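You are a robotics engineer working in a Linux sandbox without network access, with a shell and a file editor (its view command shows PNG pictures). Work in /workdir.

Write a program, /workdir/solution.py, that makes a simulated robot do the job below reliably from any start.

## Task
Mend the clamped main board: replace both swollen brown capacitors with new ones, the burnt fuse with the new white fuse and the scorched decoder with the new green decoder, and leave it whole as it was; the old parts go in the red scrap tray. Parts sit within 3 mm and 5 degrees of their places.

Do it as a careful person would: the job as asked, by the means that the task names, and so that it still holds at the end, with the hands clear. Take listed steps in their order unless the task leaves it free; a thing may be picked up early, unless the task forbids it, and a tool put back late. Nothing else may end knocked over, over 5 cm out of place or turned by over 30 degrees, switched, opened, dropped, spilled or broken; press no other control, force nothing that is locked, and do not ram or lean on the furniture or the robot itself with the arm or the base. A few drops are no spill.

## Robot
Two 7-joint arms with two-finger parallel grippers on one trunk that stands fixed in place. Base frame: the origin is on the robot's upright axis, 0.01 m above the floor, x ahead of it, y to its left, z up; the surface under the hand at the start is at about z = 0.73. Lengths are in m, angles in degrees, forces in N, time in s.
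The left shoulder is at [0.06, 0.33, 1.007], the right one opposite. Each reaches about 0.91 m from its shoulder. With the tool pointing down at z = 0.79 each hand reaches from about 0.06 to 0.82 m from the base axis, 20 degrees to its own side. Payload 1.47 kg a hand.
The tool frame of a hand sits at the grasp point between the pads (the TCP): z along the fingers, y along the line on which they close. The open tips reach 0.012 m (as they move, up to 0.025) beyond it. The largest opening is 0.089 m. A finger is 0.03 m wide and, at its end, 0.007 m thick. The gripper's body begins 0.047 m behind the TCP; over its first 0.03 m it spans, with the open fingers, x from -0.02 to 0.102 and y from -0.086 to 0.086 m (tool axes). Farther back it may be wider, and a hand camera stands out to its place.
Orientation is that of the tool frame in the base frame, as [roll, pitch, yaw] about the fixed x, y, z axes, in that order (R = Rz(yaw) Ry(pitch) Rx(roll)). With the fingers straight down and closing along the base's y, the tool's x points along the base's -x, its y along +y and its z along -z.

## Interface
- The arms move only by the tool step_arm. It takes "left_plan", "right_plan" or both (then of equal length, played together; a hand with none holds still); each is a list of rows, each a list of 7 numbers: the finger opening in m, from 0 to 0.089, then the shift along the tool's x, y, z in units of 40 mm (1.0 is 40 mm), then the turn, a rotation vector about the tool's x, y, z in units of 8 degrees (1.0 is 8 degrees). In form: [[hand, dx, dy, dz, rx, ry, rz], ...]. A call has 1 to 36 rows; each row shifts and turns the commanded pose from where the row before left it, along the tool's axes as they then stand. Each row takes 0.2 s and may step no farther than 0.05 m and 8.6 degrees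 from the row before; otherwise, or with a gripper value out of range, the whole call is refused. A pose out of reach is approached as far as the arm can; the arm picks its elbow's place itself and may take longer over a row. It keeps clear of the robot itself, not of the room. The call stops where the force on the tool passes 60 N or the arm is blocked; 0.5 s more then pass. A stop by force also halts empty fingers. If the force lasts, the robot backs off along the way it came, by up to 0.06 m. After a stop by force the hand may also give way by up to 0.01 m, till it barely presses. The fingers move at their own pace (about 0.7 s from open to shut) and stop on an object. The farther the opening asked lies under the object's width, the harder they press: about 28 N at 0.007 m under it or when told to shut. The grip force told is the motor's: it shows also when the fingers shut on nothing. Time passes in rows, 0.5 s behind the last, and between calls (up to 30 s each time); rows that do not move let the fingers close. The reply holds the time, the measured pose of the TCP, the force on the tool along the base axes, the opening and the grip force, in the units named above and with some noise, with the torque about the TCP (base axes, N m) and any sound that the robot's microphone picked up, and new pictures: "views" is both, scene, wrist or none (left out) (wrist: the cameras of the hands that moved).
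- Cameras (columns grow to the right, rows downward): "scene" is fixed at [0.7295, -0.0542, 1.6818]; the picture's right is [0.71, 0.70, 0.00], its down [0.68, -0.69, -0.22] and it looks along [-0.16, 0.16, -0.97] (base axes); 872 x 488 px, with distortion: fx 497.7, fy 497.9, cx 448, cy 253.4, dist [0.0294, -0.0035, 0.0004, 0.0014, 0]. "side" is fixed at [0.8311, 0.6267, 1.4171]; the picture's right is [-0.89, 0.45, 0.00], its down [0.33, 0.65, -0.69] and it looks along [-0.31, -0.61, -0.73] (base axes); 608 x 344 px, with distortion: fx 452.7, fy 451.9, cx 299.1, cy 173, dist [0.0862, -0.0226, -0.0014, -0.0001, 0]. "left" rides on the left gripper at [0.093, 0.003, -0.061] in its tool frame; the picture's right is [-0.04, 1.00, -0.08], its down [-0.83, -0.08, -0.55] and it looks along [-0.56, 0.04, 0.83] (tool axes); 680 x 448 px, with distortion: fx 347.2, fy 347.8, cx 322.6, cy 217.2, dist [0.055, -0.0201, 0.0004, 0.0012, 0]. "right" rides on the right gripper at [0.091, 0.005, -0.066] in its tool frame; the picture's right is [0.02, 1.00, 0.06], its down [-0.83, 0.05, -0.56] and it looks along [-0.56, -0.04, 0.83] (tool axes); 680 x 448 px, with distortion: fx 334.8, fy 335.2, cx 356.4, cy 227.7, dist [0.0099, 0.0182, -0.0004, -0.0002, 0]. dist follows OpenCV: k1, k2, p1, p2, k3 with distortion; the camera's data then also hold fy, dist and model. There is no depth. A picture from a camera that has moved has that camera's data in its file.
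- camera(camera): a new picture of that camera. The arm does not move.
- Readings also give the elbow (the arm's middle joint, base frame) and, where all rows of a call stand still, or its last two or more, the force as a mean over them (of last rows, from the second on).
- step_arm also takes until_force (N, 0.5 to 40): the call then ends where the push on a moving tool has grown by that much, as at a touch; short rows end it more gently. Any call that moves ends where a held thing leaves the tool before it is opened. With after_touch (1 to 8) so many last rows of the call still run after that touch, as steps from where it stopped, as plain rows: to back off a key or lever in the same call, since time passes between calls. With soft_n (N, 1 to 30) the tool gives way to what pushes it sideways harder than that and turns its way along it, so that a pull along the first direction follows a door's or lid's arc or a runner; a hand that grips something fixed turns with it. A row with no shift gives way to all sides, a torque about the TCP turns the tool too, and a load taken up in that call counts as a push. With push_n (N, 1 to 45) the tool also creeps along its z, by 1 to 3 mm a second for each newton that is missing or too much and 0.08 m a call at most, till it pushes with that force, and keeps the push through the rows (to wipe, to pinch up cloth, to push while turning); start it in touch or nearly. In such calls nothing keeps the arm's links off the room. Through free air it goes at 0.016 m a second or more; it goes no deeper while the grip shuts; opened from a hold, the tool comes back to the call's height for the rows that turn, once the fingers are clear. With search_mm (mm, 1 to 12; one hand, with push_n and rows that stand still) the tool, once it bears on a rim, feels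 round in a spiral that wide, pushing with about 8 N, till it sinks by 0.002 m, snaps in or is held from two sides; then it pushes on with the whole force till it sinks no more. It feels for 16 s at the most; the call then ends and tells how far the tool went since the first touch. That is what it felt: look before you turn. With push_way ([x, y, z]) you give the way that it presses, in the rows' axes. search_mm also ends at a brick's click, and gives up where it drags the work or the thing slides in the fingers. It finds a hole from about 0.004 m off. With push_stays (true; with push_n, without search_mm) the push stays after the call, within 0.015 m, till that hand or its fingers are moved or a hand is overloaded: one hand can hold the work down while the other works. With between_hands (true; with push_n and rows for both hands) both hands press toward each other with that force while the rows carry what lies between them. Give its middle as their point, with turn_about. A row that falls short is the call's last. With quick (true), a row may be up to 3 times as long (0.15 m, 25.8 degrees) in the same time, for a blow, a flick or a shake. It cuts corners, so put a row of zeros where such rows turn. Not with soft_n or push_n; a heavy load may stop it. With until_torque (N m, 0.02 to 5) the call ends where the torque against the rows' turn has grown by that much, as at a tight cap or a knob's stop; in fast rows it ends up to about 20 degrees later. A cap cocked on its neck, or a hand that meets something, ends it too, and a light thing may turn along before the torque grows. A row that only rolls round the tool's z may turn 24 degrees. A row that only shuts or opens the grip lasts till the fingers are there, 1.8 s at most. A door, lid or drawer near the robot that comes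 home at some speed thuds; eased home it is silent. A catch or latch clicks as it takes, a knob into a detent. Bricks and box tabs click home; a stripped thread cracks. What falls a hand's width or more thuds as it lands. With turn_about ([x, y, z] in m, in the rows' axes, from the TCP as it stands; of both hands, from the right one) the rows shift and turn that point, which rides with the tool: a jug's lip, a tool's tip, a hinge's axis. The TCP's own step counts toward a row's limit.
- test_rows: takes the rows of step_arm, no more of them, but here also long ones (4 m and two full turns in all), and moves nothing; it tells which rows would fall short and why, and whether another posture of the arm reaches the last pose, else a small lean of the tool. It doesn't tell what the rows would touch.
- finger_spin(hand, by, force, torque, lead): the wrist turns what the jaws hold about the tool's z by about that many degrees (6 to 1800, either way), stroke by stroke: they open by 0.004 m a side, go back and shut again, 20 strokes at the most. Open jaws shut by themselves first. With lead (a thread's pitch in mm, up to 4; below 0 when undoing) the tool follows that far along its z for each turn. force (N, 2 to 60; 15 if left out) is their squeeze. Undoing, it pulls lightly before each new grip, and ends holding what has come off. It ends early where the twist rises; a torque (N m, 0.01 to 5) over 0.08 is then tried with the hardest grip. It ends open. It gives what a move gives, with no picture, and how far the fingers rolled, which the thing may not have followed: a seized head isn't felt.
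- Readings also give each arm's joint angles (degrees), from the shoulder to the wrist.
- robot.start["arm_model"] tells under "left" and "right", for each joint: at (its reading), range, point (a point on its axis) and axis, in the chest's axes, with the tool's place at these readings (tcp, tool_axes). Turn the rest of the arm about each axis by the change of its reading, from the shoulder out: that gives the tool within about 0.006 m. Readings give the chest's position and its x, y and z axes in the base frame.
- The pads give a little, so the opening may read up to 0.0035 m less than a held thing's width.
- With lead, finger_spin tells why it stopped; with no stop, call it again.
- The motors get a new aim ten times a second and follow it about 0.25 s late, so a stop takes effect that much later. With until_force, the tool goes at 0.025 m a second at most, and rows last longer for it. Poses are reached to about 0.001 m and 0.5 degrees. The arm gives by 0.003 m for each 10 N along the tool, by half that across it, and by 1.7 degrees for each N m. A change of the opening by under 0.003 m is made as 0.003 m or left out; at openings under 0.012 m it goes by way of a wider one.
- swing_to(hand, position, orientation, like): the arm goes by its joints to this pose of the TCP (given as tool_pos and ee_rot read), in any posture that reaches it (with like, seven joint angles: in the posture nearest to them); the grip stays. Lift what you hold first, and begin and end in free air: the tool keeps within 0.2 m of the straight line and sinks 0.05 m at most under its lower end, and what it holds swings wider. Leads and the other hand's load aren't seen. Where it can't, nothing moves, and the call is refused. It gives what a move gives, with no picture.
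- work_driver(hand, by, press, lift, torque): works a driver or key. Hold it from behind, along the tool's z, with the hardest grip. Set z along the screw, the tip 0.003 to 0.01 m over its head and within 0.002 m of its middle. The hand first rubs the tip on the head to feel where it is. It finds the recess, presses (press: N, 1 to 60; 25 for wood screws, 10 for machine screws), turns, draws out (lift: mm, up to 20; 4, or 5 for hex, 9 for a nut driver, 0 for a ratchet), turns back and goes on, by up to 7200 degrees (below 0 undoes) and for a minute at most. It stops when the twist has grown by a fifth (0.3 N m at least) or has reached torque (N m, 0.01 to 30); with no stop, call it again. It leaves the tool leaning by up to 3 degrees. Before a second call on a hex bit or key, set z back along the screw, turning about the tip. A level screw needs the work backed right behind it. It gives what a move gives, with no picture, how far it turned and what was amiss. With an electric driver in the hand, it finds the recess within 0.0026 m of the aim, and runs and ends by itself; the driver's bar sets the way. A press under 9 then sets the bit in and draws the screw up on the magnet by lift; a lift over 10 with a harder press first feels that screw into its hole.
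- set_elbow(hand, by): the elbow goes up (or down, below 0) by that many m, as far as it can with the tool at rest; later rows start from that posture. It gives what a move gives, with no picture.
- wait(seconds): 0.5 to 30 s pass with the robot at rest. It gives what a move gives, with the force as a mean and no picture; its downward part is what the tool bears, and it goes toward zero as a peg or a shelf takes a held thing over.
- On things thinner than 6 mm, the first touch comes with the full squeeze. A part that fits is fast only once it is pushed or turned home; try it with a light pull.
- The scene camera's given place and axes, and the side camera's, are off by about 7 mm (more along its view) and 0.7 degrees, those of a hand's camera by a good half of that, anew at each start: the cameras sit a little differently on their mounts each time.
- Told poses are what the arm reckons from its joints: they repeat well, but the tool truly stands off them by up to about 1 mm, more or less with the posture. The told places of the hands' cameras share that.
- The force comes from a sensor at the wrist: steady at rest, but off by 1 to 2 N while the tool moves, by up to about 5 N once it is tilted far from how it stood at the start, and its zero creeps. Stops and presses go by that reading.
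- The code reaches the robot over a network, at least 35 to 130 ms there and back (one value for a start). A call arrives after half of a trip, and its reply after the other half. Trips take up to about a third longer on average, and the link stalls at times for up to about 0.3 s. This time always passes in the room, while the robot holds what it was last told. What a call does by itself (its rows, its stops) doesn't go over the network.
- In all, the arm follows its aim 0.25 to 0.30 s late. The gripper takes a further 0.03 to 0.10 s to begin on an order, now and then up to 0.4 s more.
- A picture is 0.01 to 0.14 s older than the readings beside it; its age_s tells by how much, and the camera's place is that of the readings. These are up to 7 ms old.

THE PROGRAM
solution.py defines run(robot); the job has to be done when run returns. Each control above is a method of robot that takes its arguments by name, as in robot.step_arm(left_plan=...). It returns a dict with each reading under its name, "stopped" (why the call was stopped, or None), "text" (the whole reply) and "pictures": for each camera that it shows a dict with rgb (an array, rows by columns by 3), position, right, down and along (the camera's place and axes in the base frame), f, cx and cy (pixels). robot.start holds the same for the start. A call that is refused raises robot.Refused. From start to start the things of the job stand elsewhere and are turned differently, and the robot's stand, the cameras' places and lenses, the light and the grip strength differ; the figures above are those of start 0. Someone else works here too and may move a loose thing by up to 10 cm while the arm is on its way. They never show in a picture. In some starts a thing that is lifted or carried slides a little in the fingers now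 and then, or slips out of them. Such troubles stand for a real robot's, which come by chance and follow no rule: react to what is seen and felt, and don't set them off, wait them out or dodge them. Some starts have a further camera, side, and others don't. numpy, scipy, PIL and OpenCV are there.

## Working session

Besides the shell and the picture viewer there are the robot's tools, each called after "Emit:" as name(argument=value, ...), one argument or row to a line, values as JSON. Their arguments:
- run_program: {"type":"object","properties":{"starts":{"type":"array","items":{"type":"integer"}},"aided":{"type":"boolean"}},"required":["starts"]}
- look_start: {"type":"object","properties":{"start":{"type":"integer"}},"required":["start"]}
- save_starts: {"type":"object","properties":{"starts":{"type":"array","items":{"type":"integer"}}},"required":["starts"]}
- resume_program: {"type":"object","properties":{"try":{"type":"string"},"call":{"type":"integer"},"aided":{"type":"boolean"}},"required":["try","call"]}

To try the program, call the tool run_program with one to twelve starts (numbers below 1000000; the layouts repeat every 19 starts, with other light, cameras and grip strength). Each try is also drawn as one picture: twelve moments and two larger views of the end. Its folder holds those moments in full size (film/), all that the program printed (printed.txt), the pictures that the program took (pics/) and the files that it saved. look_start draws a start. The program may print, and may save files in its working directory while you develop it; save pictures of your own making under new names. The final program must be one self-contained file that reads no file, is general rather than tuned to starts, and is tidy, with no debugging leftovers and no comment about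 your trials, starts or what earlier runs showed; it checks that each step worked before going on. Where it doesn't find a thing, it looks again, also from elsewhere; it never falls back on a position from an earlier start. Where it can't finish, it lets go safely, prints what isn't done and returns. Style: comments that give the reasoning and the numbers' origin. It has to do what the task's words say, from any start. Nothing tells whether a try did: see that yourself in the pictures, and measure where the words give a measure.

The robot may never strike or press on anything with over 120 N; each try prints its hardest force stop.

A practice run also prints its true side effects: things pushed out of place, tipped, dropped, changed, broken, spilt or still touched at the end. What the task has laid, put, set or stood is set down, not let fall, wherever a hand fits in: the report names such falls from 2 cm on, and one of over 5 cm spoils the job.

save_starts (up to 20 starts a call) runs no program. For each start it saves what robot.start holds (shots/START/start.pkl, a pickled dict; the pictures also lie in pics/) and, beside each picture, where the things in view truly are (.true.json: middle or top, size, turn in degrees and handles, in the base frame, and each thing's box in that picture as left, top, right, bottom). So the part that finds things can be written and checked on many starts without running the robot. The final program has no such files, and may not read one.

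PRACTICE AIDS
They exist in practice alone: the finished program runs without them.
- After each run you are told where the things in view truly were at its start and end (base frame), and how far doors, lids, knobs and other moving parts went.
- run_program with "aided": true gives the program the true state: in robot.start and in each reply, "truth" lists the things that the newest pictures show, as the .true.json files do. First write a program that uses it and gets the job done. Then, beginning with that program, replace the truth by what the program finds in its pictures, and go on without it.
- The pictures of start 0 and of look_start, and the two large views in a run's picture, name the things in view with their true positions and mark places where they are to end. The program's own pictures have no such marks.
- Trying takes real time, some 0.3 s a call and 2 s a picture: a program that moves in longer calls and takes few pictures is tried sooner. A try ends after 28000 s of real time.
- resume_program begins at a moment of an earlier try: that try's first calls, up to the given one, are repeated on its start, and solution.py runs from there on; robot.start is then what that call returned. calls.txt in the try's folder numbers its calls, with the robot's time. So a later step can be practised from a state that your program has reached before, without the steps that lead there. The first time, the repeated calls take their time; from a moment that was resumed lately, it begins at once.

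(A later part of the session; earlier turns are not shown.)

Emit:
run_program(
  starts=[156,145,109,112],
)

```text
start 156: the program ran to its end; ended at 1090 s after 754 calls; force stops 1, the hardest at 60 N; side effects: none; picture: runs/045_start156/film.png
truly, at the start (base frame, m): clamped main board middle [0.617, -0.026, 0.768], turned -92.0 degrees; new blue capacitor middle [0.74, -0.036, 0.753], turned 89.0 degrees; new blue capacitor middle [0.8, 0.192, 0.753], turned -15.0 degrees; new white fuse middle [0.547, 0.236, 0.753], turned -108.0 degrees; new green decoder middle [0.516, -0.032, 0.754], turned 20.0 degrees; tin shield cover middle [0.633, -0.074, 0.792], turned -92.0 degrees; swollen brown capacitor middle [0.593, 0.039, 0.793], turned -92.0 degrees; swollen brown capacitor middle [0.649, 0.036, 0.793], turned -92.0 degrees; burnt fuse middle [0.58, -0.023, 0.784], turned -92.0 degrees; red scrap tray top [0.645, -0.255, 0.754], turned -89.0 degrees; slate work mat middle [0.616, -0.017, 0.751], turned -89.0 degrees; red scrap tray middle [0.645, -0.255, 0.763], turned -89.0 degrees
truly, at the end (base frame, m): clamped main board middle [0.617, -0.026, 0.768], turned -93.0 degrees; new blue capacitor middle [0.65, 0.037, 0.793], turned -93.0 degrees; new blue capacitor middle [0.593, 0.039, 0.793], turned -94.0 degrees; new white fuse middle [0.581, -0.022, 0.784], turned -93.0 degrees; new green decoder middle [0.633, -0.074, 0.79], turned -92.0 degrees; tin shield cover middle [0.633, -0.074, 0.792], turned -93.0 degrees; swollen brown capacitor middle [0.667, -0.238, 0.771], turned -114.0 degrees; swollen brown capacitor middle [0.623, -0.24, 0.764], turned -126.0 degrees; burnt fuse middle [0.663, -0.279, 0.757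], turned -93.0 degrees; scorched decoder middle [0.659, -0.279, 0.768], turned -93.0 degrees; red scrap tray top [0.645, -0.255, 0.754], turned -89.0 degrees; blue cloth middle [0.602, -0.528, 0.763], its own corners [[0.733, -0.574, 0.743], [0.687, -0.5, 0.743], [0.537, -0.467, 0.743], [0.473, -0.611, 0.764]], 28% lying open; red scrap tray middle [0.645, -0.255, 0.763], turned -89.0 degrees
The board is mended.

start 145: the program ran to its end; ended at 1214 s after 817 calls; force stops 1, the hardest at 60 N; side effects: none; picture: runs/045_start145/film.png
truly, at the start (base frame, m): clamped main board middle [0.616, -0.043, 0.765], turned -86.0 degrees; new blue capacitor middle [0.736, -0.135, 0.757], turned 39.0 degrees; new blue capacitor middle [0.71, 0.089, 0.757], turned -169.0 degrees; new white fuse middle [0.733, 0.238, 0.742], turned -167.0 degrees; new green decoder middle [0.492, 0.122, 0.743], turned 168.0 degrees; tin shield cover middle [0.636, -0.087, 0.787], turned -86.0 degrees; swollen brown capacitor middle [0.586, 0.017, 0.789], turned -86.0 degrees; swollen brown capacitor middle [0.64, 0.02, 0.789], turned -86.0 degrees; burnt fuse middle [0.581, -0.044, 0.78], turned -86.0 degrees; red scrap tray top [0.677, -0.29, 0.751], turned -86.0 degrees; slate work mat middle [0.639, -0.062, 0.748], turned -86.0 degrees; red scrap tray middle [0.677, -0.29, 0.761], turned -86.0 degrees
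truly, at the end (base frame, m): clamped main board middle [0.617, -0.043, 0.765], turned -87.0 degrees; new blue capacitor middle [0.641, 0.02, 0.789], turned -86.0 degrees; new blue capacitor middle [0.587, 0.017, 0.789], turned -87.0 degrees; new white fuse middle [0.581, -0.043, 0.78], turned 93.0 degrees; new green decoder middle [0.636, -0.087, 0.785], turned -86.0 degrees; tin shield cover middle [0.636, -0.087, 0.787], turned -87.0 degrees; swollen brown capacitor middle [0.659, -0.248, 0.761], turned 103.0 degrees; swollen brown capacitor middle [0.665, -0.314, 0.761], turned -65.0 degrees; burnt fuse middle [0.652, -0.238, 0.754], turned -167.0 degrees; scorched decoder middle [0.691, -0.281, 0.755], turned -115.0 degrees; red scrap tray top [0.677, -0.29, 0.751], turned -86.0 degrees; red scrap tray middle [0.677, -0.29, 0.761], turned -86.0 degrees; blue cloth middle [0.649, -0.573, 0.76], its own corners [[0.781, -0.613, 0.74], [0.731, -0.541, 0.74], [0.581, -0.515, 0.74], [0.523, -0.662, 0.761]], 28% lying open
Trouble: the left hand missed the new capacitor
Trouble: the new capacitor cannot be handed over as it is held
The board is mended.

start 109: the program ran to its end; ended at 473 s after 294 calls; force stops 0; side effects: none; picture: runs/045_start109/film.png
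truly, at the start (base frame, m): clamped main board middle [0.606, 0.003, 0.764], turned -90.0 degrees; new blue capacitor middle [0.723, 0.043, 0.748], turned -144.0 degrees; new blue capacitor middle [0.712, 0.106, 0.748], turned -88.0 degrees; new white fuse middle [0.542, 0.214, 0.748], turned 148.0 degrees; new green decoder middle [0.471, 0.037, 0.746], turned 9.0 degrees; tin shield cover middle [0.623, -0.044, 0.787], turned -90.0 degrees; swollen brown capacitor middle [0.579, 0.067, 0.789], turned -90.0 degrees; swollen brown capacitor middle [0.636, 0.067, 0.789], turned -90.0 degrees; burnt fuse middle [0.569, 0.005, 0.779], turned -90.0 degrees; red scrap tray top [0.604, -0.255, 0.749], turned -91.0 degrees; red scrap tray middle [0.604, -0.255, 0.759], turned -91.0 degrees; slate work mat middle [0.584, -0.015, 0.747], turned -91.0 degrees; blue cloth middle [0.549, -0.525, 0.758], its own corners [[0.678, -0.577, 0.738], [0.634, -0.501, 0.738], [0.487, -0.461, 0.738], [0.417, -0.603, 0.759]], 28% lying open
truly, at the end (base frame, m): clamped main board middle [0.606, 0.003, 0.764], turned -90.0 degrees; new blue capacitor middle [0.373, 0.02, 0.748], turned -33.0 degrees; new blue capacitor middle [0.4, 0.067, 0.748], turned -48.0 degrees; new white fuse middle [0.542, 0.214, 0.748], turned 148.0 degrees; new green decoder middle [0.471, 0.037, 0.746], turned 8.0 degrees; tin shield cover middle [0.623, -0.044, 0.787], turned -90.0 degrees; swollen brown capacitor middle [0.612, -0.263, 0.76], turned -25.0 degrees; swollen brown capacitor middle [0.586, -0.235, 0.76], turned -143.0 degrees; burnt fuse middle [0.569, 0.005, 0.779], turned -90.0 degrees; red scrap tray top [0.604, -0.255, 0.749], turned -91.0 degrees; slate work mat middle [0.584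, -0.015, 0.747], turned -91.0 degrees; red scrap tray middle [0.604, -0.255, 0.759], turned -91.0 degrees
Trouble: the new capacitor has slipped away
Trouble: the new capacitor cannot be handed over as it is held
Trouble: the new capacitor cannot be handed over as it is held
Trouble: the new capacitor cannot be handed over as it is held
"solution.py", line 2031, in fetch_new
    arm = self.fetch(kind, self.find(kind), ready)
  File "solution.py", line 1994, in fetch
    self.pick_up(kind, t, *choice)
    ~~~~~~~~~~~~^^^^^^^^^^^^^^^^^^
  File "solution.py", line 2371, in g
    if L.fails>MAXFAIL: raise RuntimeError('too many failures')
                        ^^^^^^^^^^^^^^^^^^^^^^^^^^^^^^^^^^^^^^^
RuntimeError: too many failures

start 112: the program ran to its end; ended at 1101 s after 763 calls; force stops 2, the hardest at 60 N; side effects: none; picture: runs/045_start112/film.png
truly, at the start (base frame, m): clamped main board middle [0.616, -0.162, 0.771], turned -92.0 degrees; new blue capacitor middle [0.651, -0.038, 0.763], turned 86.0 degrees; new blue capacitor middle [0.778, 0.006, 0.755], turned -168.0 degrees; new white fuse middle [0.72, 0.166, 0.755], turned -33.0 degrees; new green decoder middle [0.491, 0.01, 0.748], turned 56.0 degrees; tin shield cover middle [0.632, -0.21, 0.795], turned -92.0 degrees; swollen brown capacitor middle [0.591, -0.095, 0.796], turned -92.0 degrees; swollen brown capacitor middle [0.648, -0.097, 0.796], turned -92.0 degrees; burnt fuse middle [0.578, -0.158, 0.787], turned -92.0 degrees; red scrap tray top [0.627, -0.365, 0.757], turned -94.0 degrees; red scrap tray middle [0.627, -0.365, 0.767], turned -94.0 degrees; blue cloth middle [0.56, -0.628, 0.765], its own corners [[0.686, -0.686, 0.745], [0.646,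 -0.608, 0.745], [0.5, -0.561, 0.745], [0.423, -0.7, 0.766]], 28% lying open; slate work mat middle [0.619, -0.121, 0.754], turned -94.0 degrees
truly, at the end (base frame, m): clamped main board middle [0.616, -0.161, 0.771], turned -92.0 degrees; new blue capacitor middle [0.648, -0.097, 0.796], turned -93.0 degrees; new blue capacitor middle [0.591, -0.095, 0.796], turned -92.0 degrees; new white fuse middle [0.578, -0.157, 0.787], turned -92.0 degrees; new green decoder middle [0.631, -0.209, 0.793], turned -92.0 degrees; tin shield cover middle [0.631, -0.209, 0.795], turned -93.0 degrees; swollen brown capacitor middle [0.593, -0.387, 0.771], turned -121.0 degrees; swollen brown capacitor middle [0.619, -0.373, 0.772], turned -63.0 degrees; burnt fuse middle [0.647, -0.335, 0.76], turned -112.0 degrees; scorched decoder middle [0.598, -0.342, 0.761], turned -75.0 degrees; red scrap tray top [0.627, -0.365, 0.757], turned -94.0 degrees; red scrap tray middle [0.627, -0.365, 0.767], turned -94.0 degrees; blue cloth middle [0.56, -0.628, 0.765], its own corners [[0.686, -0.686, 0.745], [0.646, -0.608, 0.745], [0.5, -0.561, 0.745], [0.423, -0.7, 0.766]], 28% lying open; slate work mat middle [0.619, -0.121, 0.754], turned -94.0 degrees
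Trouble: the burnt fuse has slipped away
The board is mended.
```

```bash
cd /workdir && cp dev/final_040.py solution.py; sed -i "s/    if r\['run'\] in('39:151.*'30:116'): print/    if int(sys.argv[1])>40: print/; s/\[-13:\]/[-19:]/" dev/prof.py; python dev/prof.py 45 | sed -n '/FULL/,$p'; for s in 156 145 109 112; do grep -E "^# (>> (set_in|press_home)|FAILED|sight)" runs/045_start$s/log.txt | awk '/set_in/{c=/capacitor/} c' | sed -E 's/T\(//g; s/^# //; s/ \((left|right) seat.*//' | cut -c1-100; done
```

```text
FULL
45:112 0 11:4.8 13:4.7 13:4.5 14:4.5 15:3.9 14:3.9 17:3.9 18:3.9 18:3.8 21:3.8 17:1.4 20:1.4 21:1.4 24:1.4 26:1.4 9:1.5 3:1.5 2:1.7 1:1.9 | 0.4 0.1 3.0 press snap 37
45:112 0 8:6.0 10:5.5 12:5.3 12:5.2 13:5.2 14:5.1 12:3.1 13:3.1 16:3.1 19:3.1 20:3.1 22:3.1 23:3.0 25:3.0 27:2.7 11:2.8 3:2.8 3:2.9 1:2.9 | 0.5 0.8 3.4 press snap 38
45:145 0 6:5.1 8:4.8 8:4.7 11:4.7 12:4.4 12:4.4 15:4.3 12:2.1 12:2.0 16:2.0 17:2.0 18:2.0 20:2.0 23:2.0 24:1.9 26:1.9 10:2.0 6:2.0 1:2.0 | 0.1 -0.1 2.2 press snap 30
45:145 0 8:5.4 10:5.3 11:5.0 13:4.9 11:4.8 15:4.8 14:4.3 17:4.3 18:4.3 20:4.2 20:4.2 22:4.1 18:1.2 19:1.2 22:1.2 25:1.2 8:1.3 3:1.3 1:1.6 | -0.2 -0.0 2.8 press snap 37
45:156 0 5:5.8 6:5.7 7:5.3 9:5.2 10:5.0 12:4.8 11:4.4 13:4.4 15:4.3 13:2.9 16:2.9 16:2.9 18:2.4 18:1.2 18:0.2 19:-1.9 7:-1.6 3:-0.7 2:-0.2 | -0.1 0.3 5.6 
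45:156 1 7:5.5 8:5.5 10:5.2 12:5.1 11:5.0 14:4.8 15:4.7 12:2.9 14:2.9 16:2.9 18:2.9 20:2.4 20:1.8 21:1.0 21:-0.5 22:-1.9 10:-2.0 4:-1.9 -0:-1.3 | -0.5 -0.2 2.4 press snap 38
45:156 0 5:6.0 8:5.6 10:5.0 11:4.9 12:4.8 12:4.6 15:4.5 11:3.4 15:3.4 16:3.4 18:3.1 18:2.1 18:1.2 18:-0.2 20:-1.8 6:-1.8 4:-1.2 2:-0.8 1:0.1 | 0.3 0.4 6.1 
45:156 1 6:5.3 7:4.9 8:4.8 10:4.4 12:4.4 12:4.3 14:4.3 16:4.2 12:2.2 16:2.2 16:2.2 19:2.2 20:2.0 21:1.1 21:-0.9 21:-2.0 7:-1.7 3:-1.7 1:-1.7 | -0.5 -0.3 1.5 press snap 37
>> set_in
sight held [-0.9 -0.0 25.6] [180.0 -0.0 60.0]) off [-0.5 -0.6 14.2] [0.0 0.0 0.0])
sight held [-1.3 -0.3 19.6] [178.0 -1.0 58.0]) off [-0.1 0.3 5.6] [-1.0 1.0 2.0])
sight held [-1.0 -0.1 19.4] [178.0 -1.0 58.0]) off [-0.5 1.1 17.5] [-1.0 1.0 2.0])
sight held [-1.8 -0.3 15.7] [177.0 -2.0 57.0]) off [-0.5 -0.2 2.4] [-0.0 1.0 1.0])
>> press_home
>> set_in
sight held [-0.7 -0.1 25.5] [-180.0 1.0 60.0]) off [-0.1 -0.5 14.2] [0.0 -0.0 0.0])
sight held [-1.3 -0.3 19.4] [178.0 -1.0 58.0]) off [0.3 0.4 6.1] [-2.0 2.0 2.0])
sight held [-1.3 -0.3 19.3] [179.0 -1.0 58.0]) off [1.1 0.4 18.8] [-2.0 2.0 2.0])
sight held [-2.2 -0.3 15.9] [177.0 -2.0 57.0]) off [-0.5 -0.3 1.5] [-1.0 1.0 1.0])
>> press_home
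>> set_in
sight held [-0.9 -0.0 27.8] [172.0 -5.0 60.0]) off [-0.6 -0.5 12.5] [0.0 -0.0 0.0])
sight held [-1.2 -0.0 27.8] [171.0 -5.0 60.0]) off [0.1 -0.1 2.2] [-0.0 0.0 -0.0])
>> press_home
FAILED in pick_up the left hand missed the new capacitor
FAILED in hand_over the new capacitor cannot be handed over as it is held
>> set_in
sight held [-1.1 -0.2 28.5] [-180.0 1.0 148.0]) off [1.2 -1.0 11.6] [0.0 -0.0 2.0])
sight held [-1.4 -0.0 27.3] [-180.0 1.0 148.0]) off [-0.2 -0.0 2.8] [-0.0 0.0 -0.0])
>> press_home
>> set_in
sight held [-1.8 -0.3 27.0] [-180.0 -0.0 120.0]) off [1.1 -2.8 13.6] [1.0 -0.0 -1.0])
sight held [-1.7 -0.3 26.2] [-179.0 -1.0 122.0]) off [0.4 0.1 3.0] [0.0 0.0 -1.0])
>> press_home
>> set_in
sight held [-0.7 0.1 26.6] [180.0 -0.0 58.0]) off [-0.8 -1.3 13.4] [-1.0 0.0 2.0])
sight held [-0.8 0.1 25.7] [178.0 -2.0 58.0]) off [0.5 0.8 3.4] [-2.0 1.0 0.0])
>> press_home
FAILED in remove the burnt fuse has slipped away
```

```bash
cd /workdir && ls && cat build.sh && wc -l src/*.py && cat ev2 ls2 && ls runs | tail -20
```

```text
build.sh
dev
dr
dump.py
ev
ev2
lg
ls2
pics
runs
sec
shots
solution.py
src
start0
cd /workdir; if [ "$1" = final ]; then cat src/*.py > solution.py; else cat src/*.py dev/log.py > solution.py; echo "DROP=${1:-0}; MAXFAIL=18 if DROP else 10" >> solution.py; fi; python -c "import ast;ast.parse(open('solution.py').read())"; python -m pyflakes solution.py 2>/dev/null | head
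   195 src/a_geometry.py
   322 src/b1_vision.py
   309 src/b2_parts.py
   226 src/b3_bench.py
   282 src/c_arm.py
   984 src/d_job.py
  2318 total
# ev2 RUN FROM TO : key events, compact
W=260 ./ev $1 $2 $3 | grep -v "fit [^e]\|fit examine \|TOUCH\|measure_off\|plan_pull\|^[0-9]*:lag" | sed -E 's/T\(//g; s/\.[0-9]([] ])/\1/g; s/capacitor/cap/g; s/ [0-9.]+s$//; s/^[0-9]+:([0-9]+) camera (.).*/@\1\2/' | cut -c1-${C:-140} | awk '/^@/{printf "%s ",$0; next}{print}'
# ls2 RUN FROM TO : all calls, compact
W=${W:-130} ./lg $1 $2 $3 a | grep -v "measure_held\|register\|measure_loose" | sed -E 's/^[0-9]+:([0-9]+) [0-9.]+ (st )?/\1 /; s/^[0-9]+:# //'
040_start155
040_start156
040_start157
040_start158
040_start159
040_start160
040_start161
040_start162
040_start163
040_start164
040_start165
040_start166
041_start156
042_start156
043_start156
044_start156
045_start109
045_start112
045_start145
045_start156
```

```bash
cd /workdir && cat src/d_job.py
```

```text
# ---------------------------------------------------------------- moving about and looking

HOVER = 0.045       # clears the tallest parts on the board, which stand 37 mm high
ROOM = 0.02         # what a travelling arm keeps free round itself
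DETOURS = ((0, 0), (0.03, 0.02), (0, 0.07), (0.06, 0.04), (0.02, 0.14), (0.1, 0.08), (0.16, 0.14))     # up, aside
PLAY = 0.014        # open fingers leave 7 mm on each side of a part


class OutOfSight(Failed):
    """No hand gets its camera over a place."""


class Workplace:
    """The two arms over the bench: getting about, and finding where things are."""

    def __init__(self, robot):
        self.robot, self.bench, self.heard = robot, Bench(), set()
        self.arms = [Arm(robot, name, self.heard) for name in ("left", "right")]
        self.stock = None       # a picture from before the present step, and the board's pose in it
        self.blocked = []       # poses that a hand could not get to, because its fingers met something

    def other(self, arm):
        return self.arms[arm is self.arms[0]]

    def nearest(self, point):
        return min(self.arms, key=lambda arm: np.linalg.norm(point - arm.shoulder))

    def was_blocked(self, t):
        return any(np.less(apart(t, blocked), (3 * MM, 8)).all() for blocked in self.blocked)

    def load_boxes(self, arm):
        return [arm.load.box(arm.at @ arm.held, self.bench.k)] if arm.load else []

    def skin(self, arm):
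        """Points on a hand and on what it holds, in the tool's frame."""
        load = [arm.load.box(arm.held, self.bench.k).surface(0.008)] if arm.load else []
        return np.vstack([hand_skin(round(arm.width, 3)), *load])

    def park(self, arm):
        """Out of the cameras' way and the other arm's: in front of its shoulder, a hand's length up."""
        place = pose(pointing_down(0), (0.35, arm.side * 0.38, 0.97))
        if apart(arm.aim, place)[0] > 0.01:
            self.travel(arm, place, alone=False)

    def room(self, arm, postures):
        """How far an arm in these postures stays from the things on the bench, and from the other arm."""
        other, skin = self.other(arm), self.skin(arm)
        tools, bones = zip(*map(arm.bones, postures))
        skin, bones = np.vstack([apply(t, skin) for t in tools]), np.vstack(bones)
        low = skin[skin[:, 2] < self.bench.level(0) + 0.06]
        near = skin[np.linalg.norm(skin - apply(other.at, -0.1 * Z), axis=1) < 0.25]
        hand, links = hand_boxes(other.at, other.width) + self.load_boxes(other), other.bones(other.joints)[1]
        return np.array([min(box.distance(low).min(initial=1) for box in self.bench.obstacles()),
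                         min(*(box.distance(near).min(initial=1) for box in hand),
                             *(box.distance(bones).min() - arm.RADIUS for box in hand),
                             cdist(skin, links).min() - arm.RADIUS, cdist(bones, links).min() - 2 * arm.RADIUS)])

    def lack(self, arm, postures, wanted=ROOM):
        """By how much an arm in these postures has less room than is wanted."""
        return np.maximum(wanted - self.room(arm, postures), 0).sum()

    def exits(self, arm, t, joints):
        """The ways from a pose into free air, as (length, lack of room, poses, last posture). Each
        rises, fully or just off the work, and then goes on upward and to the arm's own side."""
        lift = max(0, self.bench.level(0) + HOVER + ROOM - apply(t, self.skin(arm))[:, 2].min())
        home = unit((arm.shoulder + 0.3 * X - t[:3, 3]) * [1, 1, 0])
        wanted = np.minimum(self.room(arm, [joints]) - 2 * MM, ROOM)
        for first, (higher, aside) in itertools.product(sorted({lift, min(lift, 0.012)}, reverse=True), DETOURS):
            poses = [shift(first * Z) @ t, shift((lift + higher) * Z + aside * home) @ t]
            corner, last = (arm.solve(target, joints) for target in poses)
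            if corner is not None and last is not None and min(corner[3], last[3]) > 35:      # elbow not straight
                postures = [(joints + corner) / 2, *np.linspace(corner, last, 4)]
                yield higher + aside, self.lack(arm, postures, wanted), poses, last

    def travel(self, arm, target, alone=True):
        """Go to a pose in free air: up, across by the joints, and down, by the shortest way that has
        room; a millimetre of room is worth 5 cm of way. Unless both hands work together, the other parks."""
        if alone:
            self.park(self.other(arm))
        here, there, joints = arm.solve(arm.aim, arm.joints), arm.solve(target, arm.joints), arm.posture(target)
        if joints is None:
            raise Failed("a place is out of the %s arm's reach" % arm.name)
        if here is None:
            here = arm.joints
        near = np.less(apart(arm.aim, target), (0.15, 25)).all()
        if near and arm.at_ease(there) and not self.lack(arm, np.linspace(here, there, 6), 4 * MM):
            arm.move(target)
            return
        ups = [*self.exits(arm, arm.aim, here), (0.5, 0, [arm.aim], here)]       # a stretched arm cannot rise
        downs = [*self.exits(arm, target, joints), (0.5, 0, [target], joints)]
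        ways = sorted(((a[0] + b[0] + 50 * (a[1] + b[1]), a, b) for a in ups for b in downs), key=lambda way: way[0])
        best = (50 * 1.5 * ROOM, None, None)
        for cost, up, down in ways[:60]:
            if cost < best[0]:
                cost += 50 * self.lack(arm, np.linspace(up[3], down[3], 12)[1:-1])
                best = min(best, (cost, up, down), key=lambda way: way[0])
        _, up, down = best
        if up is None:
            raise NoWay("no way was found for the %s arm" % arm.name)
        if apart(arm.aim, up[2][-1])[0] > 4 * MM:
            arm.move(*up[2])
        arm.swing(down[2][-1], down[3])
        if apart(arm.aim, target)[0] > 0.1 * MM:
            arm.move(down[2][0], target)

    def look(self, arm=None):
        """A picture from a hand's camera, or from the scene camera. The former also tells where the
        hand has come to rest since its last readings."""
        name = arm.name if arm else "scene"
        picture = self.robot.camera(camera=name)["pictures"][name]
        if arm:
            arm.at = View(picture).t @ inverse(arm.eye)
        hands = [box for a in self.arms for box in hand_boxes(a.at, a.width)[:-2 if a is arm else None]]
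        return View(picture, hands, arm.eye_correction if arm else np.zeros(6))

    def look_at(self, arm, point, distance, yaw=0, tilt=34):
        """A picture with the point a little above its middle, clear of the fingers. At a tilt of 34
        degrees the camera looks straight down. What is too far or near for that is viewed at a slant,
        and what lies right under the shoulder with the hand turned round."""
        boxes = self.bench.obstacles()
        for yaws in (yaw * np.array([1, 0.7, 0.4, 0]), (70, -70, 140, -140)):
            for slant, turned, farther in itertools.product((0, -10, 10, -20, 20, -30, 30), yaws, (1, 1.2)):
                attitude = pointing_down(heading(point - arm.shoulder) + turned, tilt + slant)
                target = placed(attitude, apply(arm.eye, np.array([0, -0.15, 1]) * distance * farther), point)
                if hand_clear(target, arm.width, boxes, 0.045 if arm.load else 0.02) and arm.reaches(target):
                    self.travel(arm, target)
                    return self.look(arm)
        raise OutOfSight("a place could not be viewed")

    def watch(self, arm, point):
        """Post the other hand so that its camera sees a point below this hand from the side, where
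        this hand's own camera cannot tell near from high. If it cannot get there, one camera has to do."""
        watcher, options = self.other(arm), []
        boxes = self.bench.obstacles() + hand_boxes(arm.at, arm.width)
        busy = boxes + [box for z in (-0.02, 0.03) for box in hand_boxes(shift(z * Z) @ arm.at, arm.width + PLAY)]
        sides = unit([0.75 * Z + side * arm.at[:3, 1] for side in (-1, 1)])       # just under the hand's links
        attitudes = itertools.product(range(-90, 91, 30), (-15, 10, 35, 60), (0, 25, -25, 45, -45))
        for (yaw, tilt, roll), aside, distance in itertools.product(attitudes, (0, 0.45, -0.45), (0.17, 0.2, 0.24)):
            attitude = pointing_down(heading(point - watcher.shoulder) + yaw, tilt, roll)
            t = placed(attitude, apply(watcher.eye, unit([aside, -0.25, 1]) * distance), point)
            eye = apply(t, watcher.eye[:3, 3])
            askew = np.arccos((sides @ unit(eye - point)).max())
            options.append((2 * askew + watcher.strain(t) + 8 * distance + abs(roll) / 200, t, eye))
        posts = (t for _, t, eye in sorted(options, key=lambda option: option[0])
                 if not any(box.widened(4 * MM).between(eye, point) for box in boxes if box.distance(point) > 6 * MM)
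                 and hand_clear(t, watcher.width, busy, ROOM) and watcher.reaches(t)
                 and self.room(watcher, [watcher.posture(t)])[1] > 2 * ROOM)
        for t in itertools.islice(posts, 0, 15, 3):
            with suppress(Failed):
                self.travel(watcher, t, alone=False)
                return

    def spot_board(self, view, middle, half):
        """Take the board's rough place from the biggest green rectangle in a view, if there is one.
        The grey cover and the brown capacitors tell its ends apart."""
        bench = self.bench
        points = grid(shift([*middle[:2], bench.level(0)]), half, half, 0.004)
        rgb, seen = view.ground(points)
        score, t = best_rectangles(ramp(green(rgb), 0.3, 0.6) * seen, points, np.ptp(bench.PLATE, axis=0)[:2] * bench.k,
                                   angles=range(0, 180, 3))[0]
        if score < 0.4:
            return False
        tops = [grid(shift(seat.place + seat.old.size[2] / 2 * Z), *seat.old.size[:2] / 2, 0.003).reshape(-1, 3)
                for seat in (*bench.capacitors, bench.cover)]
        tops, both_ways = np.vstack(tops) * bench.k, (t, t @ turn(Z, 180))
        if bench.board_print is None:
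            bench.board = min(both_ways, key=lambda t: green(view.colours(view.project(apply(t, tops)))).mean())
        else:
            bench.board = min(both_ways, key=lambda t: apart(t, bench.board)[1])
        return True

    def find_board(self, arm):
        """Find the board roughly and give a picture of it from above."""
        ahead = np.array([0.6, 0, self.bench.level(0)])      # the middle of what both arms reach
        for first_look in (self.look, lambda: self.look_at(arm, ahead, 0.38)):
            if self.spot_board(first_look(), ahead, 0.4):
                view = self.look_at(arm, self.bench.board[:3, 3], 0.27)
                if self.spot_board(view, self.bench.board[:3, 3], 0.2):
                    return view
        raise Failed("the main board was not found")

    def calibrate(self, arm):
        """Find how the camera truly sits on a hand, together with the board's pose and scale: the
        hand's own fingers and the board's outline must fit in pictures from all sides."""
        bench, shots = self.bench, []
        for distance, yaw, tilt, opening in ((0.21, -80, 34, 0.02), (0.2, -30, 5, 0.05), (0.21, 0, 55, OPEN),
                                             (0.2, 30, 10, 0.02), (0.21, 80, 34, OPEN)):
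            arm.set_grip(opening)
            shots.append((self.look_at(arm, bench.board[:3, 3], distance, yaw, tilt), arm.at, arm.width))
        correction = np.zeros(6)

        def corrected(view, place):
            return lambda x: view.t @ inverse(view.t @ nudge(correction + x[:6])) @ place(x)

        def board(x):
            return bench.board @ nudge([*x[6:9], 0, 0, x[9]])

        fingers = [Finger(view, width, side, corrected(view, lambda x, at=at: at))
                   for view, at, width in shots for side in (-1, 1)]
        plates = [Outline(view, bench.PLATE, green, corrected(view, lambda x: scaled(board(x), bench.k + x[10])))
                  for view, _, _ in shots]
        correction = fit(fingers, (4, 4, 6, 0.3, 0.3, 0.3), (24, 12, 6, 3, 2))[0]
        x, support = fit(plates, (*[0.001] * 6, 10, 10, 10, 3, 0.04), (40, 30, 20, 12, 6, 3, 2))
        if support < 0.4:
            raise Failed("the %s camera's pictures of the board do not agree" % arm.name)
        bench.board, bench.k = board(x), bench.k + x[10]
        x = fit(fingers + plates, (4, 4, 6, 0.5, 0.5, 0.5, 3, 3, 3, 1, 0.02), (6, 3, 2, 2))[0]
        arm.eye_correction, bench.board, bench.k = correction + x[:6], board(x), bench.k + x[10]
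        for view, _, _ in shots:
            view.t = view.t @ nudge(arm.eye_correction)
        return [(view, scaled(bench.board, bench.k)) for view, _, _ in shots]

    def overview(self, arm, x=0.07, y=0.18):
        """A wide picture of the bench, so far beyond the board and to this arm's side of it."""
        middle = self.bench.board[:3, 3] + [x, y * arm.side, 0]
        return self.look_at(arm, middle, 0.36, -heading(middle - arm.shoulder), 40)

    def find_tray(self, views):
        """Take the tray's pose and size from the red box in these views."""
        bench = self.bench
        points = grid(shift([*bench.board[:2, 3], bench.level(bench.MAT_TOP)]), 0.3, 0.5, 0.004)
        rgb, seen = map(np.array, zip(*(view.ground(points) for view in views)))
        size = bench.TRAY * bench.k if bench.tray is None else bench.tray_size
        score, t = best_rectangles((red(rgb) * seen).sum(0) / np.maximum(seen.sum(0), 1), points, 2 * size[:2],
                                   angles=range(0, 180, 5))[0]
        solid = Box(pose(), size * [-1, -1, 0], size).corners()
        view = min(views, key=lambda view: apart(view.t, t)[0])      # it tapers, so only from above is it a box
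        x, support = fit([Outline(view, solid, red, lambda x: t @ nudge(x) @ np.diag([1 + x[6], 1 + x[7], 1, 1]), 0.3)],
                         (8, 8, 0.5, 0.1, 0.1, 5, 0.05, 0.05), (15, 8, 4, 3))
        if score < 0.3 or support < 0.35:
            raise Failed("the scrap tray was not found")
        bench.tray, bench.tray_size = t @ nudge(x), size * [1 + x[6], 1 + x[7], 1]

    def look_at_tray(self):
        """Bring the tray's pose up to date. Gives a level map of its floor, and where that is free."""
        bench = self.bench
        for distance in (0.26, 0.36):
            view = self.look_at(self.nearest(bench.tray[:3, 3]), bench.tray[:3, 3], distance)
            with suppress(Failed):
                self.find_tray([view])
                points = grid(bench.tray @ shift(3 * MM * Z), *bench.tray_size[:2] - 6 * MM, 0.003)
                rgb, seen = view.ground(points)
                return points, ndimage.binary_closing(np.pad(resembles(rgb, rgb[seen]) & seen, 2, "edge"))[2:-2, 2:-2]
        raise Failed("the scrap tray was not found again")

    def look_at_table(self, arm, sideways=0.05):
        """Gives a level map of the table in front of the mat, where both arms reach easily, and where it is free."""
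< truncated lines 250-690 >
..., bench.k)
                           if fitters[self.other(arm) if kind.prongs else arm]]
            for arm, grip in options:
                fitter = self.other(arm) if kind.prongs else arm
                grip.cost += fitters[fitter][0].cost + fitter.strain(bench.seated(seat) @ fitters[fitter][0].t)
            return self.choose_grip((arm, grip) for arm, grip in options if arm.strain(grip.t) < most_strain)

        arm = self.fetch(kind, self.find(kind), ready)
        return self.hand_over(arm, seat) if kind.prongs else arm

    def measure_held(self, arm, views, slack, keyed=True, also=()):
        """Find how a part sits in a hand; the pads leave it free mainly in their plane. Edges are
        sought near by only, for the socket below has stronger ones; while the fit is poor, other
        guesses are tried. The first view is the hand's own, and the other arm's may disagree by the
        slack in mm. Gives the part's pose as each view has it, or None."""
        kind, k, fits = arm.load, self.bench.k, []
        slides = [moved(arm.held, (x, 0, z, 0, pivot, 0)) for x, z, pivot in SLIDES]
        guesses = (arm.held, *(inverse(arm.at) @ t for t in also), *slides)
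        for held, first_reaches in itertools.product(guesses, ((5, 4), (12, 8, 5))):
            places = [lambda x, other=other: shift(x[6:] * MM * other) @ arm.at @ moved(held, x) for other in (0, 1)]
            outlines = []
            for view, place in zip(views, places):
                outlines += kind.outlines(view, place, k) + keyed * kind.marks(view, place, arm.at @ held, k)
            x, support = fit(outlines, (2, 0.3, 2, 2, 4, 1.5, slack, slack, slack), (*first_reaches, 3, 2, 2))
            distance, angle = apart(arm.held, moved(held, x))       # the farther it must have slid, the less likely
            doubt = min(0.015 * distance / MM + 0.008 * angle, 0.15)
            doubt += sum(kind.doubt(view, place(x), k) for view, place in zip(views, places))
            fits.append((support - doubt, [place(x) for place in places]))
            if fits[-1][0] > 0.87:
                break
        support, poses = max(fits, key=lambda found: found[0])
        if support < 0.4:
            return None
        arm.held = inverse(arm.at) @ poses[0]
        return poses

    def measure_offered(self, giver, views):
        """Find how the part sits in the hand that offers it, and which way round. The taker's view,
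        if there is one yet, shows its top, which leaves only quarter turns to choose from. Gives the
        pose as the taker sees it."""
        kind, k, top_seen = giver.load, self.bench.k, len(views) > 1
        poses = self.measure_held(giver, views, 1, top_seen)
        if poses is None:
            raise Failed("the %s does not sit in the fingers as it should" % kind.name)
        rolled = kind.roll(views[1], poses[1], k) if top_seen else pose()
        sightings = [(view, t @ rolled) for view, t in zip(views, poses)]
        turned = rolled @ key_turn(kind, sightings, k, 90 if top_seen else 10)
        giver.held = giver.held @ turned
        return poses[-1] @ turned

    def meeting_pose(self, giver):
        """Where a hand offers a part: low over the bare table, leaning so that the hands form a V."""
        return pose(pointing_down(90 * giver.side, -45), (0.43, 0, self.bench.level(0) + 0.09))

    def hand_over(self, giver, seat):
        """The other hand takes the part by its top, in a grip that suits the seat."""
        taker, kind = self.other(giver), giver.load
        self.travel(giver, self.meeting_pose(giver))
        part = self.measure_offered(giver, [self.look(giver)])
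        boxes = [box.widened(MM) for box in hand_boxes(giver.at, giver.width)]

        def deepest(grip):
            """The grip, drawn back as far as the giver's fingers make necessary, or None."""
            drawn_back = (grip.on(part @ shift(back * MM * Z)) for back in range(6))
            return next((grip for grip in drawn_back if grip.clear(boxes, PLAY)), None)

        def before(grip):
            return part @ shift(0.05 * Z) @ grip.t

        def best_grip():
            for grip in self.seat_grips(taker, seat):
                if (deepest(grip) and taker.reaches(before(grip))
                        and taker.at_ease(taker.solve(deepest(grip).t, taker.posture(before(grip))))):
                    return grip
            raise Failed("the %s cannot be handed over as it is held" % kind.name)

        grip = best_grip()
        taker.set_grip(grip.width + PLAY)
        self.travel(taker, before(grip), alone=False)
        part = self.measure_offered(giver, [self.look(giver), self.look(taker)])
        grip = best_grip()
        if apart(taker.aim, before(grip))[1] > 20:      # the part is rolled otherwise than it first seemed
            self.travel(taker, before(grip), alone=False)
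        grip = deepest(grip)
        taker.move(shift(0.02 * part[:3, 2]) @ grip.t)
        try:
            if taker.approach(shift(2 * MM * part[:3, 2]) @ grip.t):
                raise Failed("the fingers bumped into the %s" % kind.name)
            taker.settle(taker.aim)         # pads that close off its middle would cant it
            taker.move(grip.t)
            taker.close_on(kind, part, grip.width)
            giver.set_grip(OPEN)
        finally:
            taker.move(taker.aim @ shift(-0.05 * Z))
        return taker

    def sight(self, arm, seat):
        """Measure the held part against the board in both hands' cameras. Each picture shows both,
        so the errors of the arms and cameras drop out, and a slide in the fingers is noticed. The
        seat may also have set the part upright."""
        views = [self.look(arm), self.look(self.other(arm))]
        for count in (2, 1):
            if self.register(seat, *views[:count]):
                t, seated = arm.at @ arm.held, self.bench.seated(seat)
                upright = [frame(Z, t[:3, 1], seated[:3, 3] + height * MM * Z) for height in (3, 7)]
                poses = self.measure_held(arm, views[:count], 0.1, also=upright * int(t[2, 3] < seated[2, 3] + 9 * MM))
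                if poses:
                    arm.held = arm.held @ arm.load.roll(views[0], poses[0], self.bench.k)
                return

    def set_in(self, arm, seat):
        """Bring the held part down into its seat and press, until it snaps home or starts to slide in
        the fingers. The mouths guide it from 1.2 mm off. If it has not entered, or a side load has made
        the seat push it out again, it is lifted, measured anew and tried again."""
        bench, kind = self.bench, seat.new
        places = [shift(seat.place * bench.k) @ turn(Z, yaw) for yaw in ((0, 180) if kind is FUSE else (0,))]
        foot, entry = kind.solid[:, 2].min() * bench.k * Z, kind.entry * bench.k * MM

        def hand(place):
            return bench.board @ place @ inverse(arm.held)

        def offset():
            """The part's height over its home, its foot's distance to the side, and its lean."""
            off = inverse(bench.board @ place) @ arm.at @ arm.held
            return off[2, 3], np.linalg.norm(apply(off, foot)[:2]), apart(off, pose())[1]

        place = min(places, key=lambda place: arm.strain(hand(place)) - 9 * arm.reaches(hand(place)))
        self.park(self.other(arm))
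        self.hover(arm, seat, place @ inverse(arm.held))
        arm.settle(shift(0.015 * Z) @ hand(place))
        self.other(arm).set_grip(OPEN)
        self.watch(arm, apply(arm.at @ arm.held, foot))
        for _ in range(2 if kind is FUSE else 4):       # each vain push moves a fuse in the fingers' corner
            self.sight(arm, seat)
            arm.settle(shift(0.01 * Z) @ hand(place))
            self.heard.clear()
            if arm.touch(-0.013 * Z):
                arm.push_in(hand(place)[:3, 3], MM, entry, arm.at @ arm.held @ shift(foot) if kind.prongs else None)
                arm.relax()
                if "snap" in self.heard:
                    return
                self.sight(arm, seat)
                height, aside, lean = offset()
                if height < entry and aside < 1.3 * MM and lean < 8:
                    if kind.prongs and lean > 2:     # it snaps home only upright, so it is turned about its foot
                        upright = placed(hand(place), apply(arm.held, foot), apply(arm.at @ arm.held, foot))
                        arm.move(upright, loaded=True)
                        arm.relax()
                    if offset()[0] < height + 1.2 * MM:
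                        return
            arm.move_by(0.013 * Z, step=0.004)
        raise Failed("the %s did not go in" % kind.name)

    def press_home(self, arm, seat):
        """Press on the top of a part that stands in its seat, with the shut fingers: flat, or if the
        hand leans, with their lower corner."""
        bench, kind = self.bench, seat.new
        tilt = 10 * round(np.degrees(np.arcsin(arm.aim[2, 0])) / 10)
        top = placed(pointing_down(heading(arm.aim[:3, 0]), tilt), lowest_point(0, tilt),
                     apply(bench.seated(seat), kind.size[2] * bench.k / 2 * Z))
        arm.set_grip(0)
        arm.settle(shift(0.011 * Z) @ top)
        if not arm.touch(-0.015 * Z):
            seat.holds = None
            raise Slipped(kind, top)
        arm.push_in(top[:3, 3], 4 * MM)
        for force in (32, 39, 47):      # a push fit takes up to about 42 N
            if "snap" not in self.heard and arm.at[2, 3] > top[2, 3] - 4 * MM:
                arm.press(force)
        arm.relax()
        arm.move(shift(0.03 * Z) @ top, step=0.012)

    def take_off(self, seat):
        """Take a part that is still needed out of its seat, and lay it on the table."""
        arm, plan = self.puller(seat)
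        table = self.look_at_table(arm, 0.17)
        self.pull_out(arm, seat, *plan)
        self.set_aside(arm, table)

    def fit_new(self, seat):
        """Put the new part into a seat. One that stands in it but would not snap home is taken out again.
        A fuse may lie anywhere along its clips, so it is then laid out to be gripped by its very middle."""
        if self.found_in(seat, seat.new) and seat.new is FUSE:
            self.take_off(seat)
        if seat.holds:
            arm, plan = self.puller(seat)
            self.pull_out(arm, seat, *plan)
        else:
            arm = self.fetch_new(seat)
        self.heard.clear()
        seat.unsure = True
        try:
            self.set_in(arm, seat)
        except Failed as trouble:
            in_mouth = isinstance(trouble, Slipped) and apart(trouble.t, self.bench.seated(seat))[0] < 0.012
            if not in_mouth and "snap" not in self.heard:
                raise
        seat.holds = seat.new
        arm.set_grip(arm.width + PLAY)
        arm.move_by(0.03 * Z, step=0.012)
        if "snap" not in self.heard:
            self.press_home(arm, seat)
        if "snap" not in self.heard:
            raise Failed("the %s did not snap home" % seat.new.name)

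    def remove(self, seat):
        """Take the old part out of a seat, or up from where it has fallen, and lay it in the tray.
        Room for a part is always sought before it is taken, so that it can be carried low and straight."""
        bench, kind = self.bench, seat.old
        arm = self.nearest(bench.tray[:3, 3])
        try:
            t = None if self.found_in(seat, kind) else self.find(kind)
        except Failed:
            t, seat.holds = None, kind      # it is nowhere else, so the fingers try its seat
        floor = self.look_at_tray()
        if seat.holds:
            arm, plan = self.puller(seat, None if seat.tight else bench.tray[:3, 3])
            self.pull_out(arm, seat, *plan)
        elif bench.in_tray(t[:3, 3]):
            return
        else:
            self.fetch(kind, t, lambda t, *_: self.choose_grip((arm, grip) for grip in kind.any_grips(t, bench.k)))
        t = self.put_down(arm, *floor)
        self.look_at_tray()
        if not bench.in_tray(t[:3, 3]):
            raise Failed("the %s has missed the tray" % kind.name)
        self.take_note(kind, t[:3, 3], 0.012)

    def uncover(self, seat):
        """Take the cover off and stand it on the table. One that has fallen is picked up and stood there, too."""
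        if self.found_in(seat, COVER):
            self.take_off(seat)
        else:
            table = self.look_at_table(self.arms[1], 0)
            self.set_aside(self.fetch_new(seat), table)

    def let_go(self):
        """Take the hands out of the work, lay down what they hold, and park them."""
        bench = self.bench
        for arm in sorted(self.arms, key=lambda arm: not arm.load):
            with suppress(Failed):
                if arm.at[2, 3] < bench.level(0) + 0.06:
                    arm.move_by(0.02 * Z, step=0.005, loaded=True)
                    arm.aim = arm.at
        for arm in sorted(self.arms, key=lambda arm: bool(arm.load)) * 2:
            with suppress(Failed):
                if arm.load:
                    self.set_aside(arm, self.look_at_table(arm))
                self.park(arm)

    def attempt(self, step, *arguments):
        """Try a step up to seven times, clearing up after each mishap. True if it worked."""
        for _ in range(7):
            try:
                if any(arm.load for arm in self.arms):
                    raise Failed("a hand could not lay down what it holds")
                step(*arguments)
                return True
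            except (Failed, ValueError, cv2.error) as trouble:       # the last two: nothing to fit in a picture
                print("Trouble:", trouble)
                self.let_go()
        return False

    def mend(self):
        """Do the steps in the task's order, each only if those it rests on are done. Gives what is not done."""
        if not self.attempt(self.survey):
            return ["everything: the bench could not be made out"]
        bench, undone = self.bench, []

        def do(step, seat, what, possible=True):
            seat.unsure = False
            if not (possible and self.attempt(self.take_stock) and self.attempt(step, seat)):
                undone.append(what)

        def replace(seats, possible=True):
            for seat in seats:
                do(self.remove, seat, "scrapping the " + seat.old.name, possible)
            for seat in seats:
                do(self.fit_new, seat, "fitting the " + seat.new.name, not seat.holds)

        replace(bench.capacitors)
        replace([bench.fuse])
        do(self.uncover, bench.cover, "setting the shield cover aside")
        uncovered = not bench.cover.holds
        replace([bench.decoder], uncovered)
        if uncovered:
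            do(self.fit_new, bench.cover, "putting the shield cover back")
        return undone


def run(robot):
    repair = Repair(robot)
    undone = repair.mend()
    repair.let_go()
    print("Not done: " + "; ".join(undone) if undone else "The board is mended.")
```

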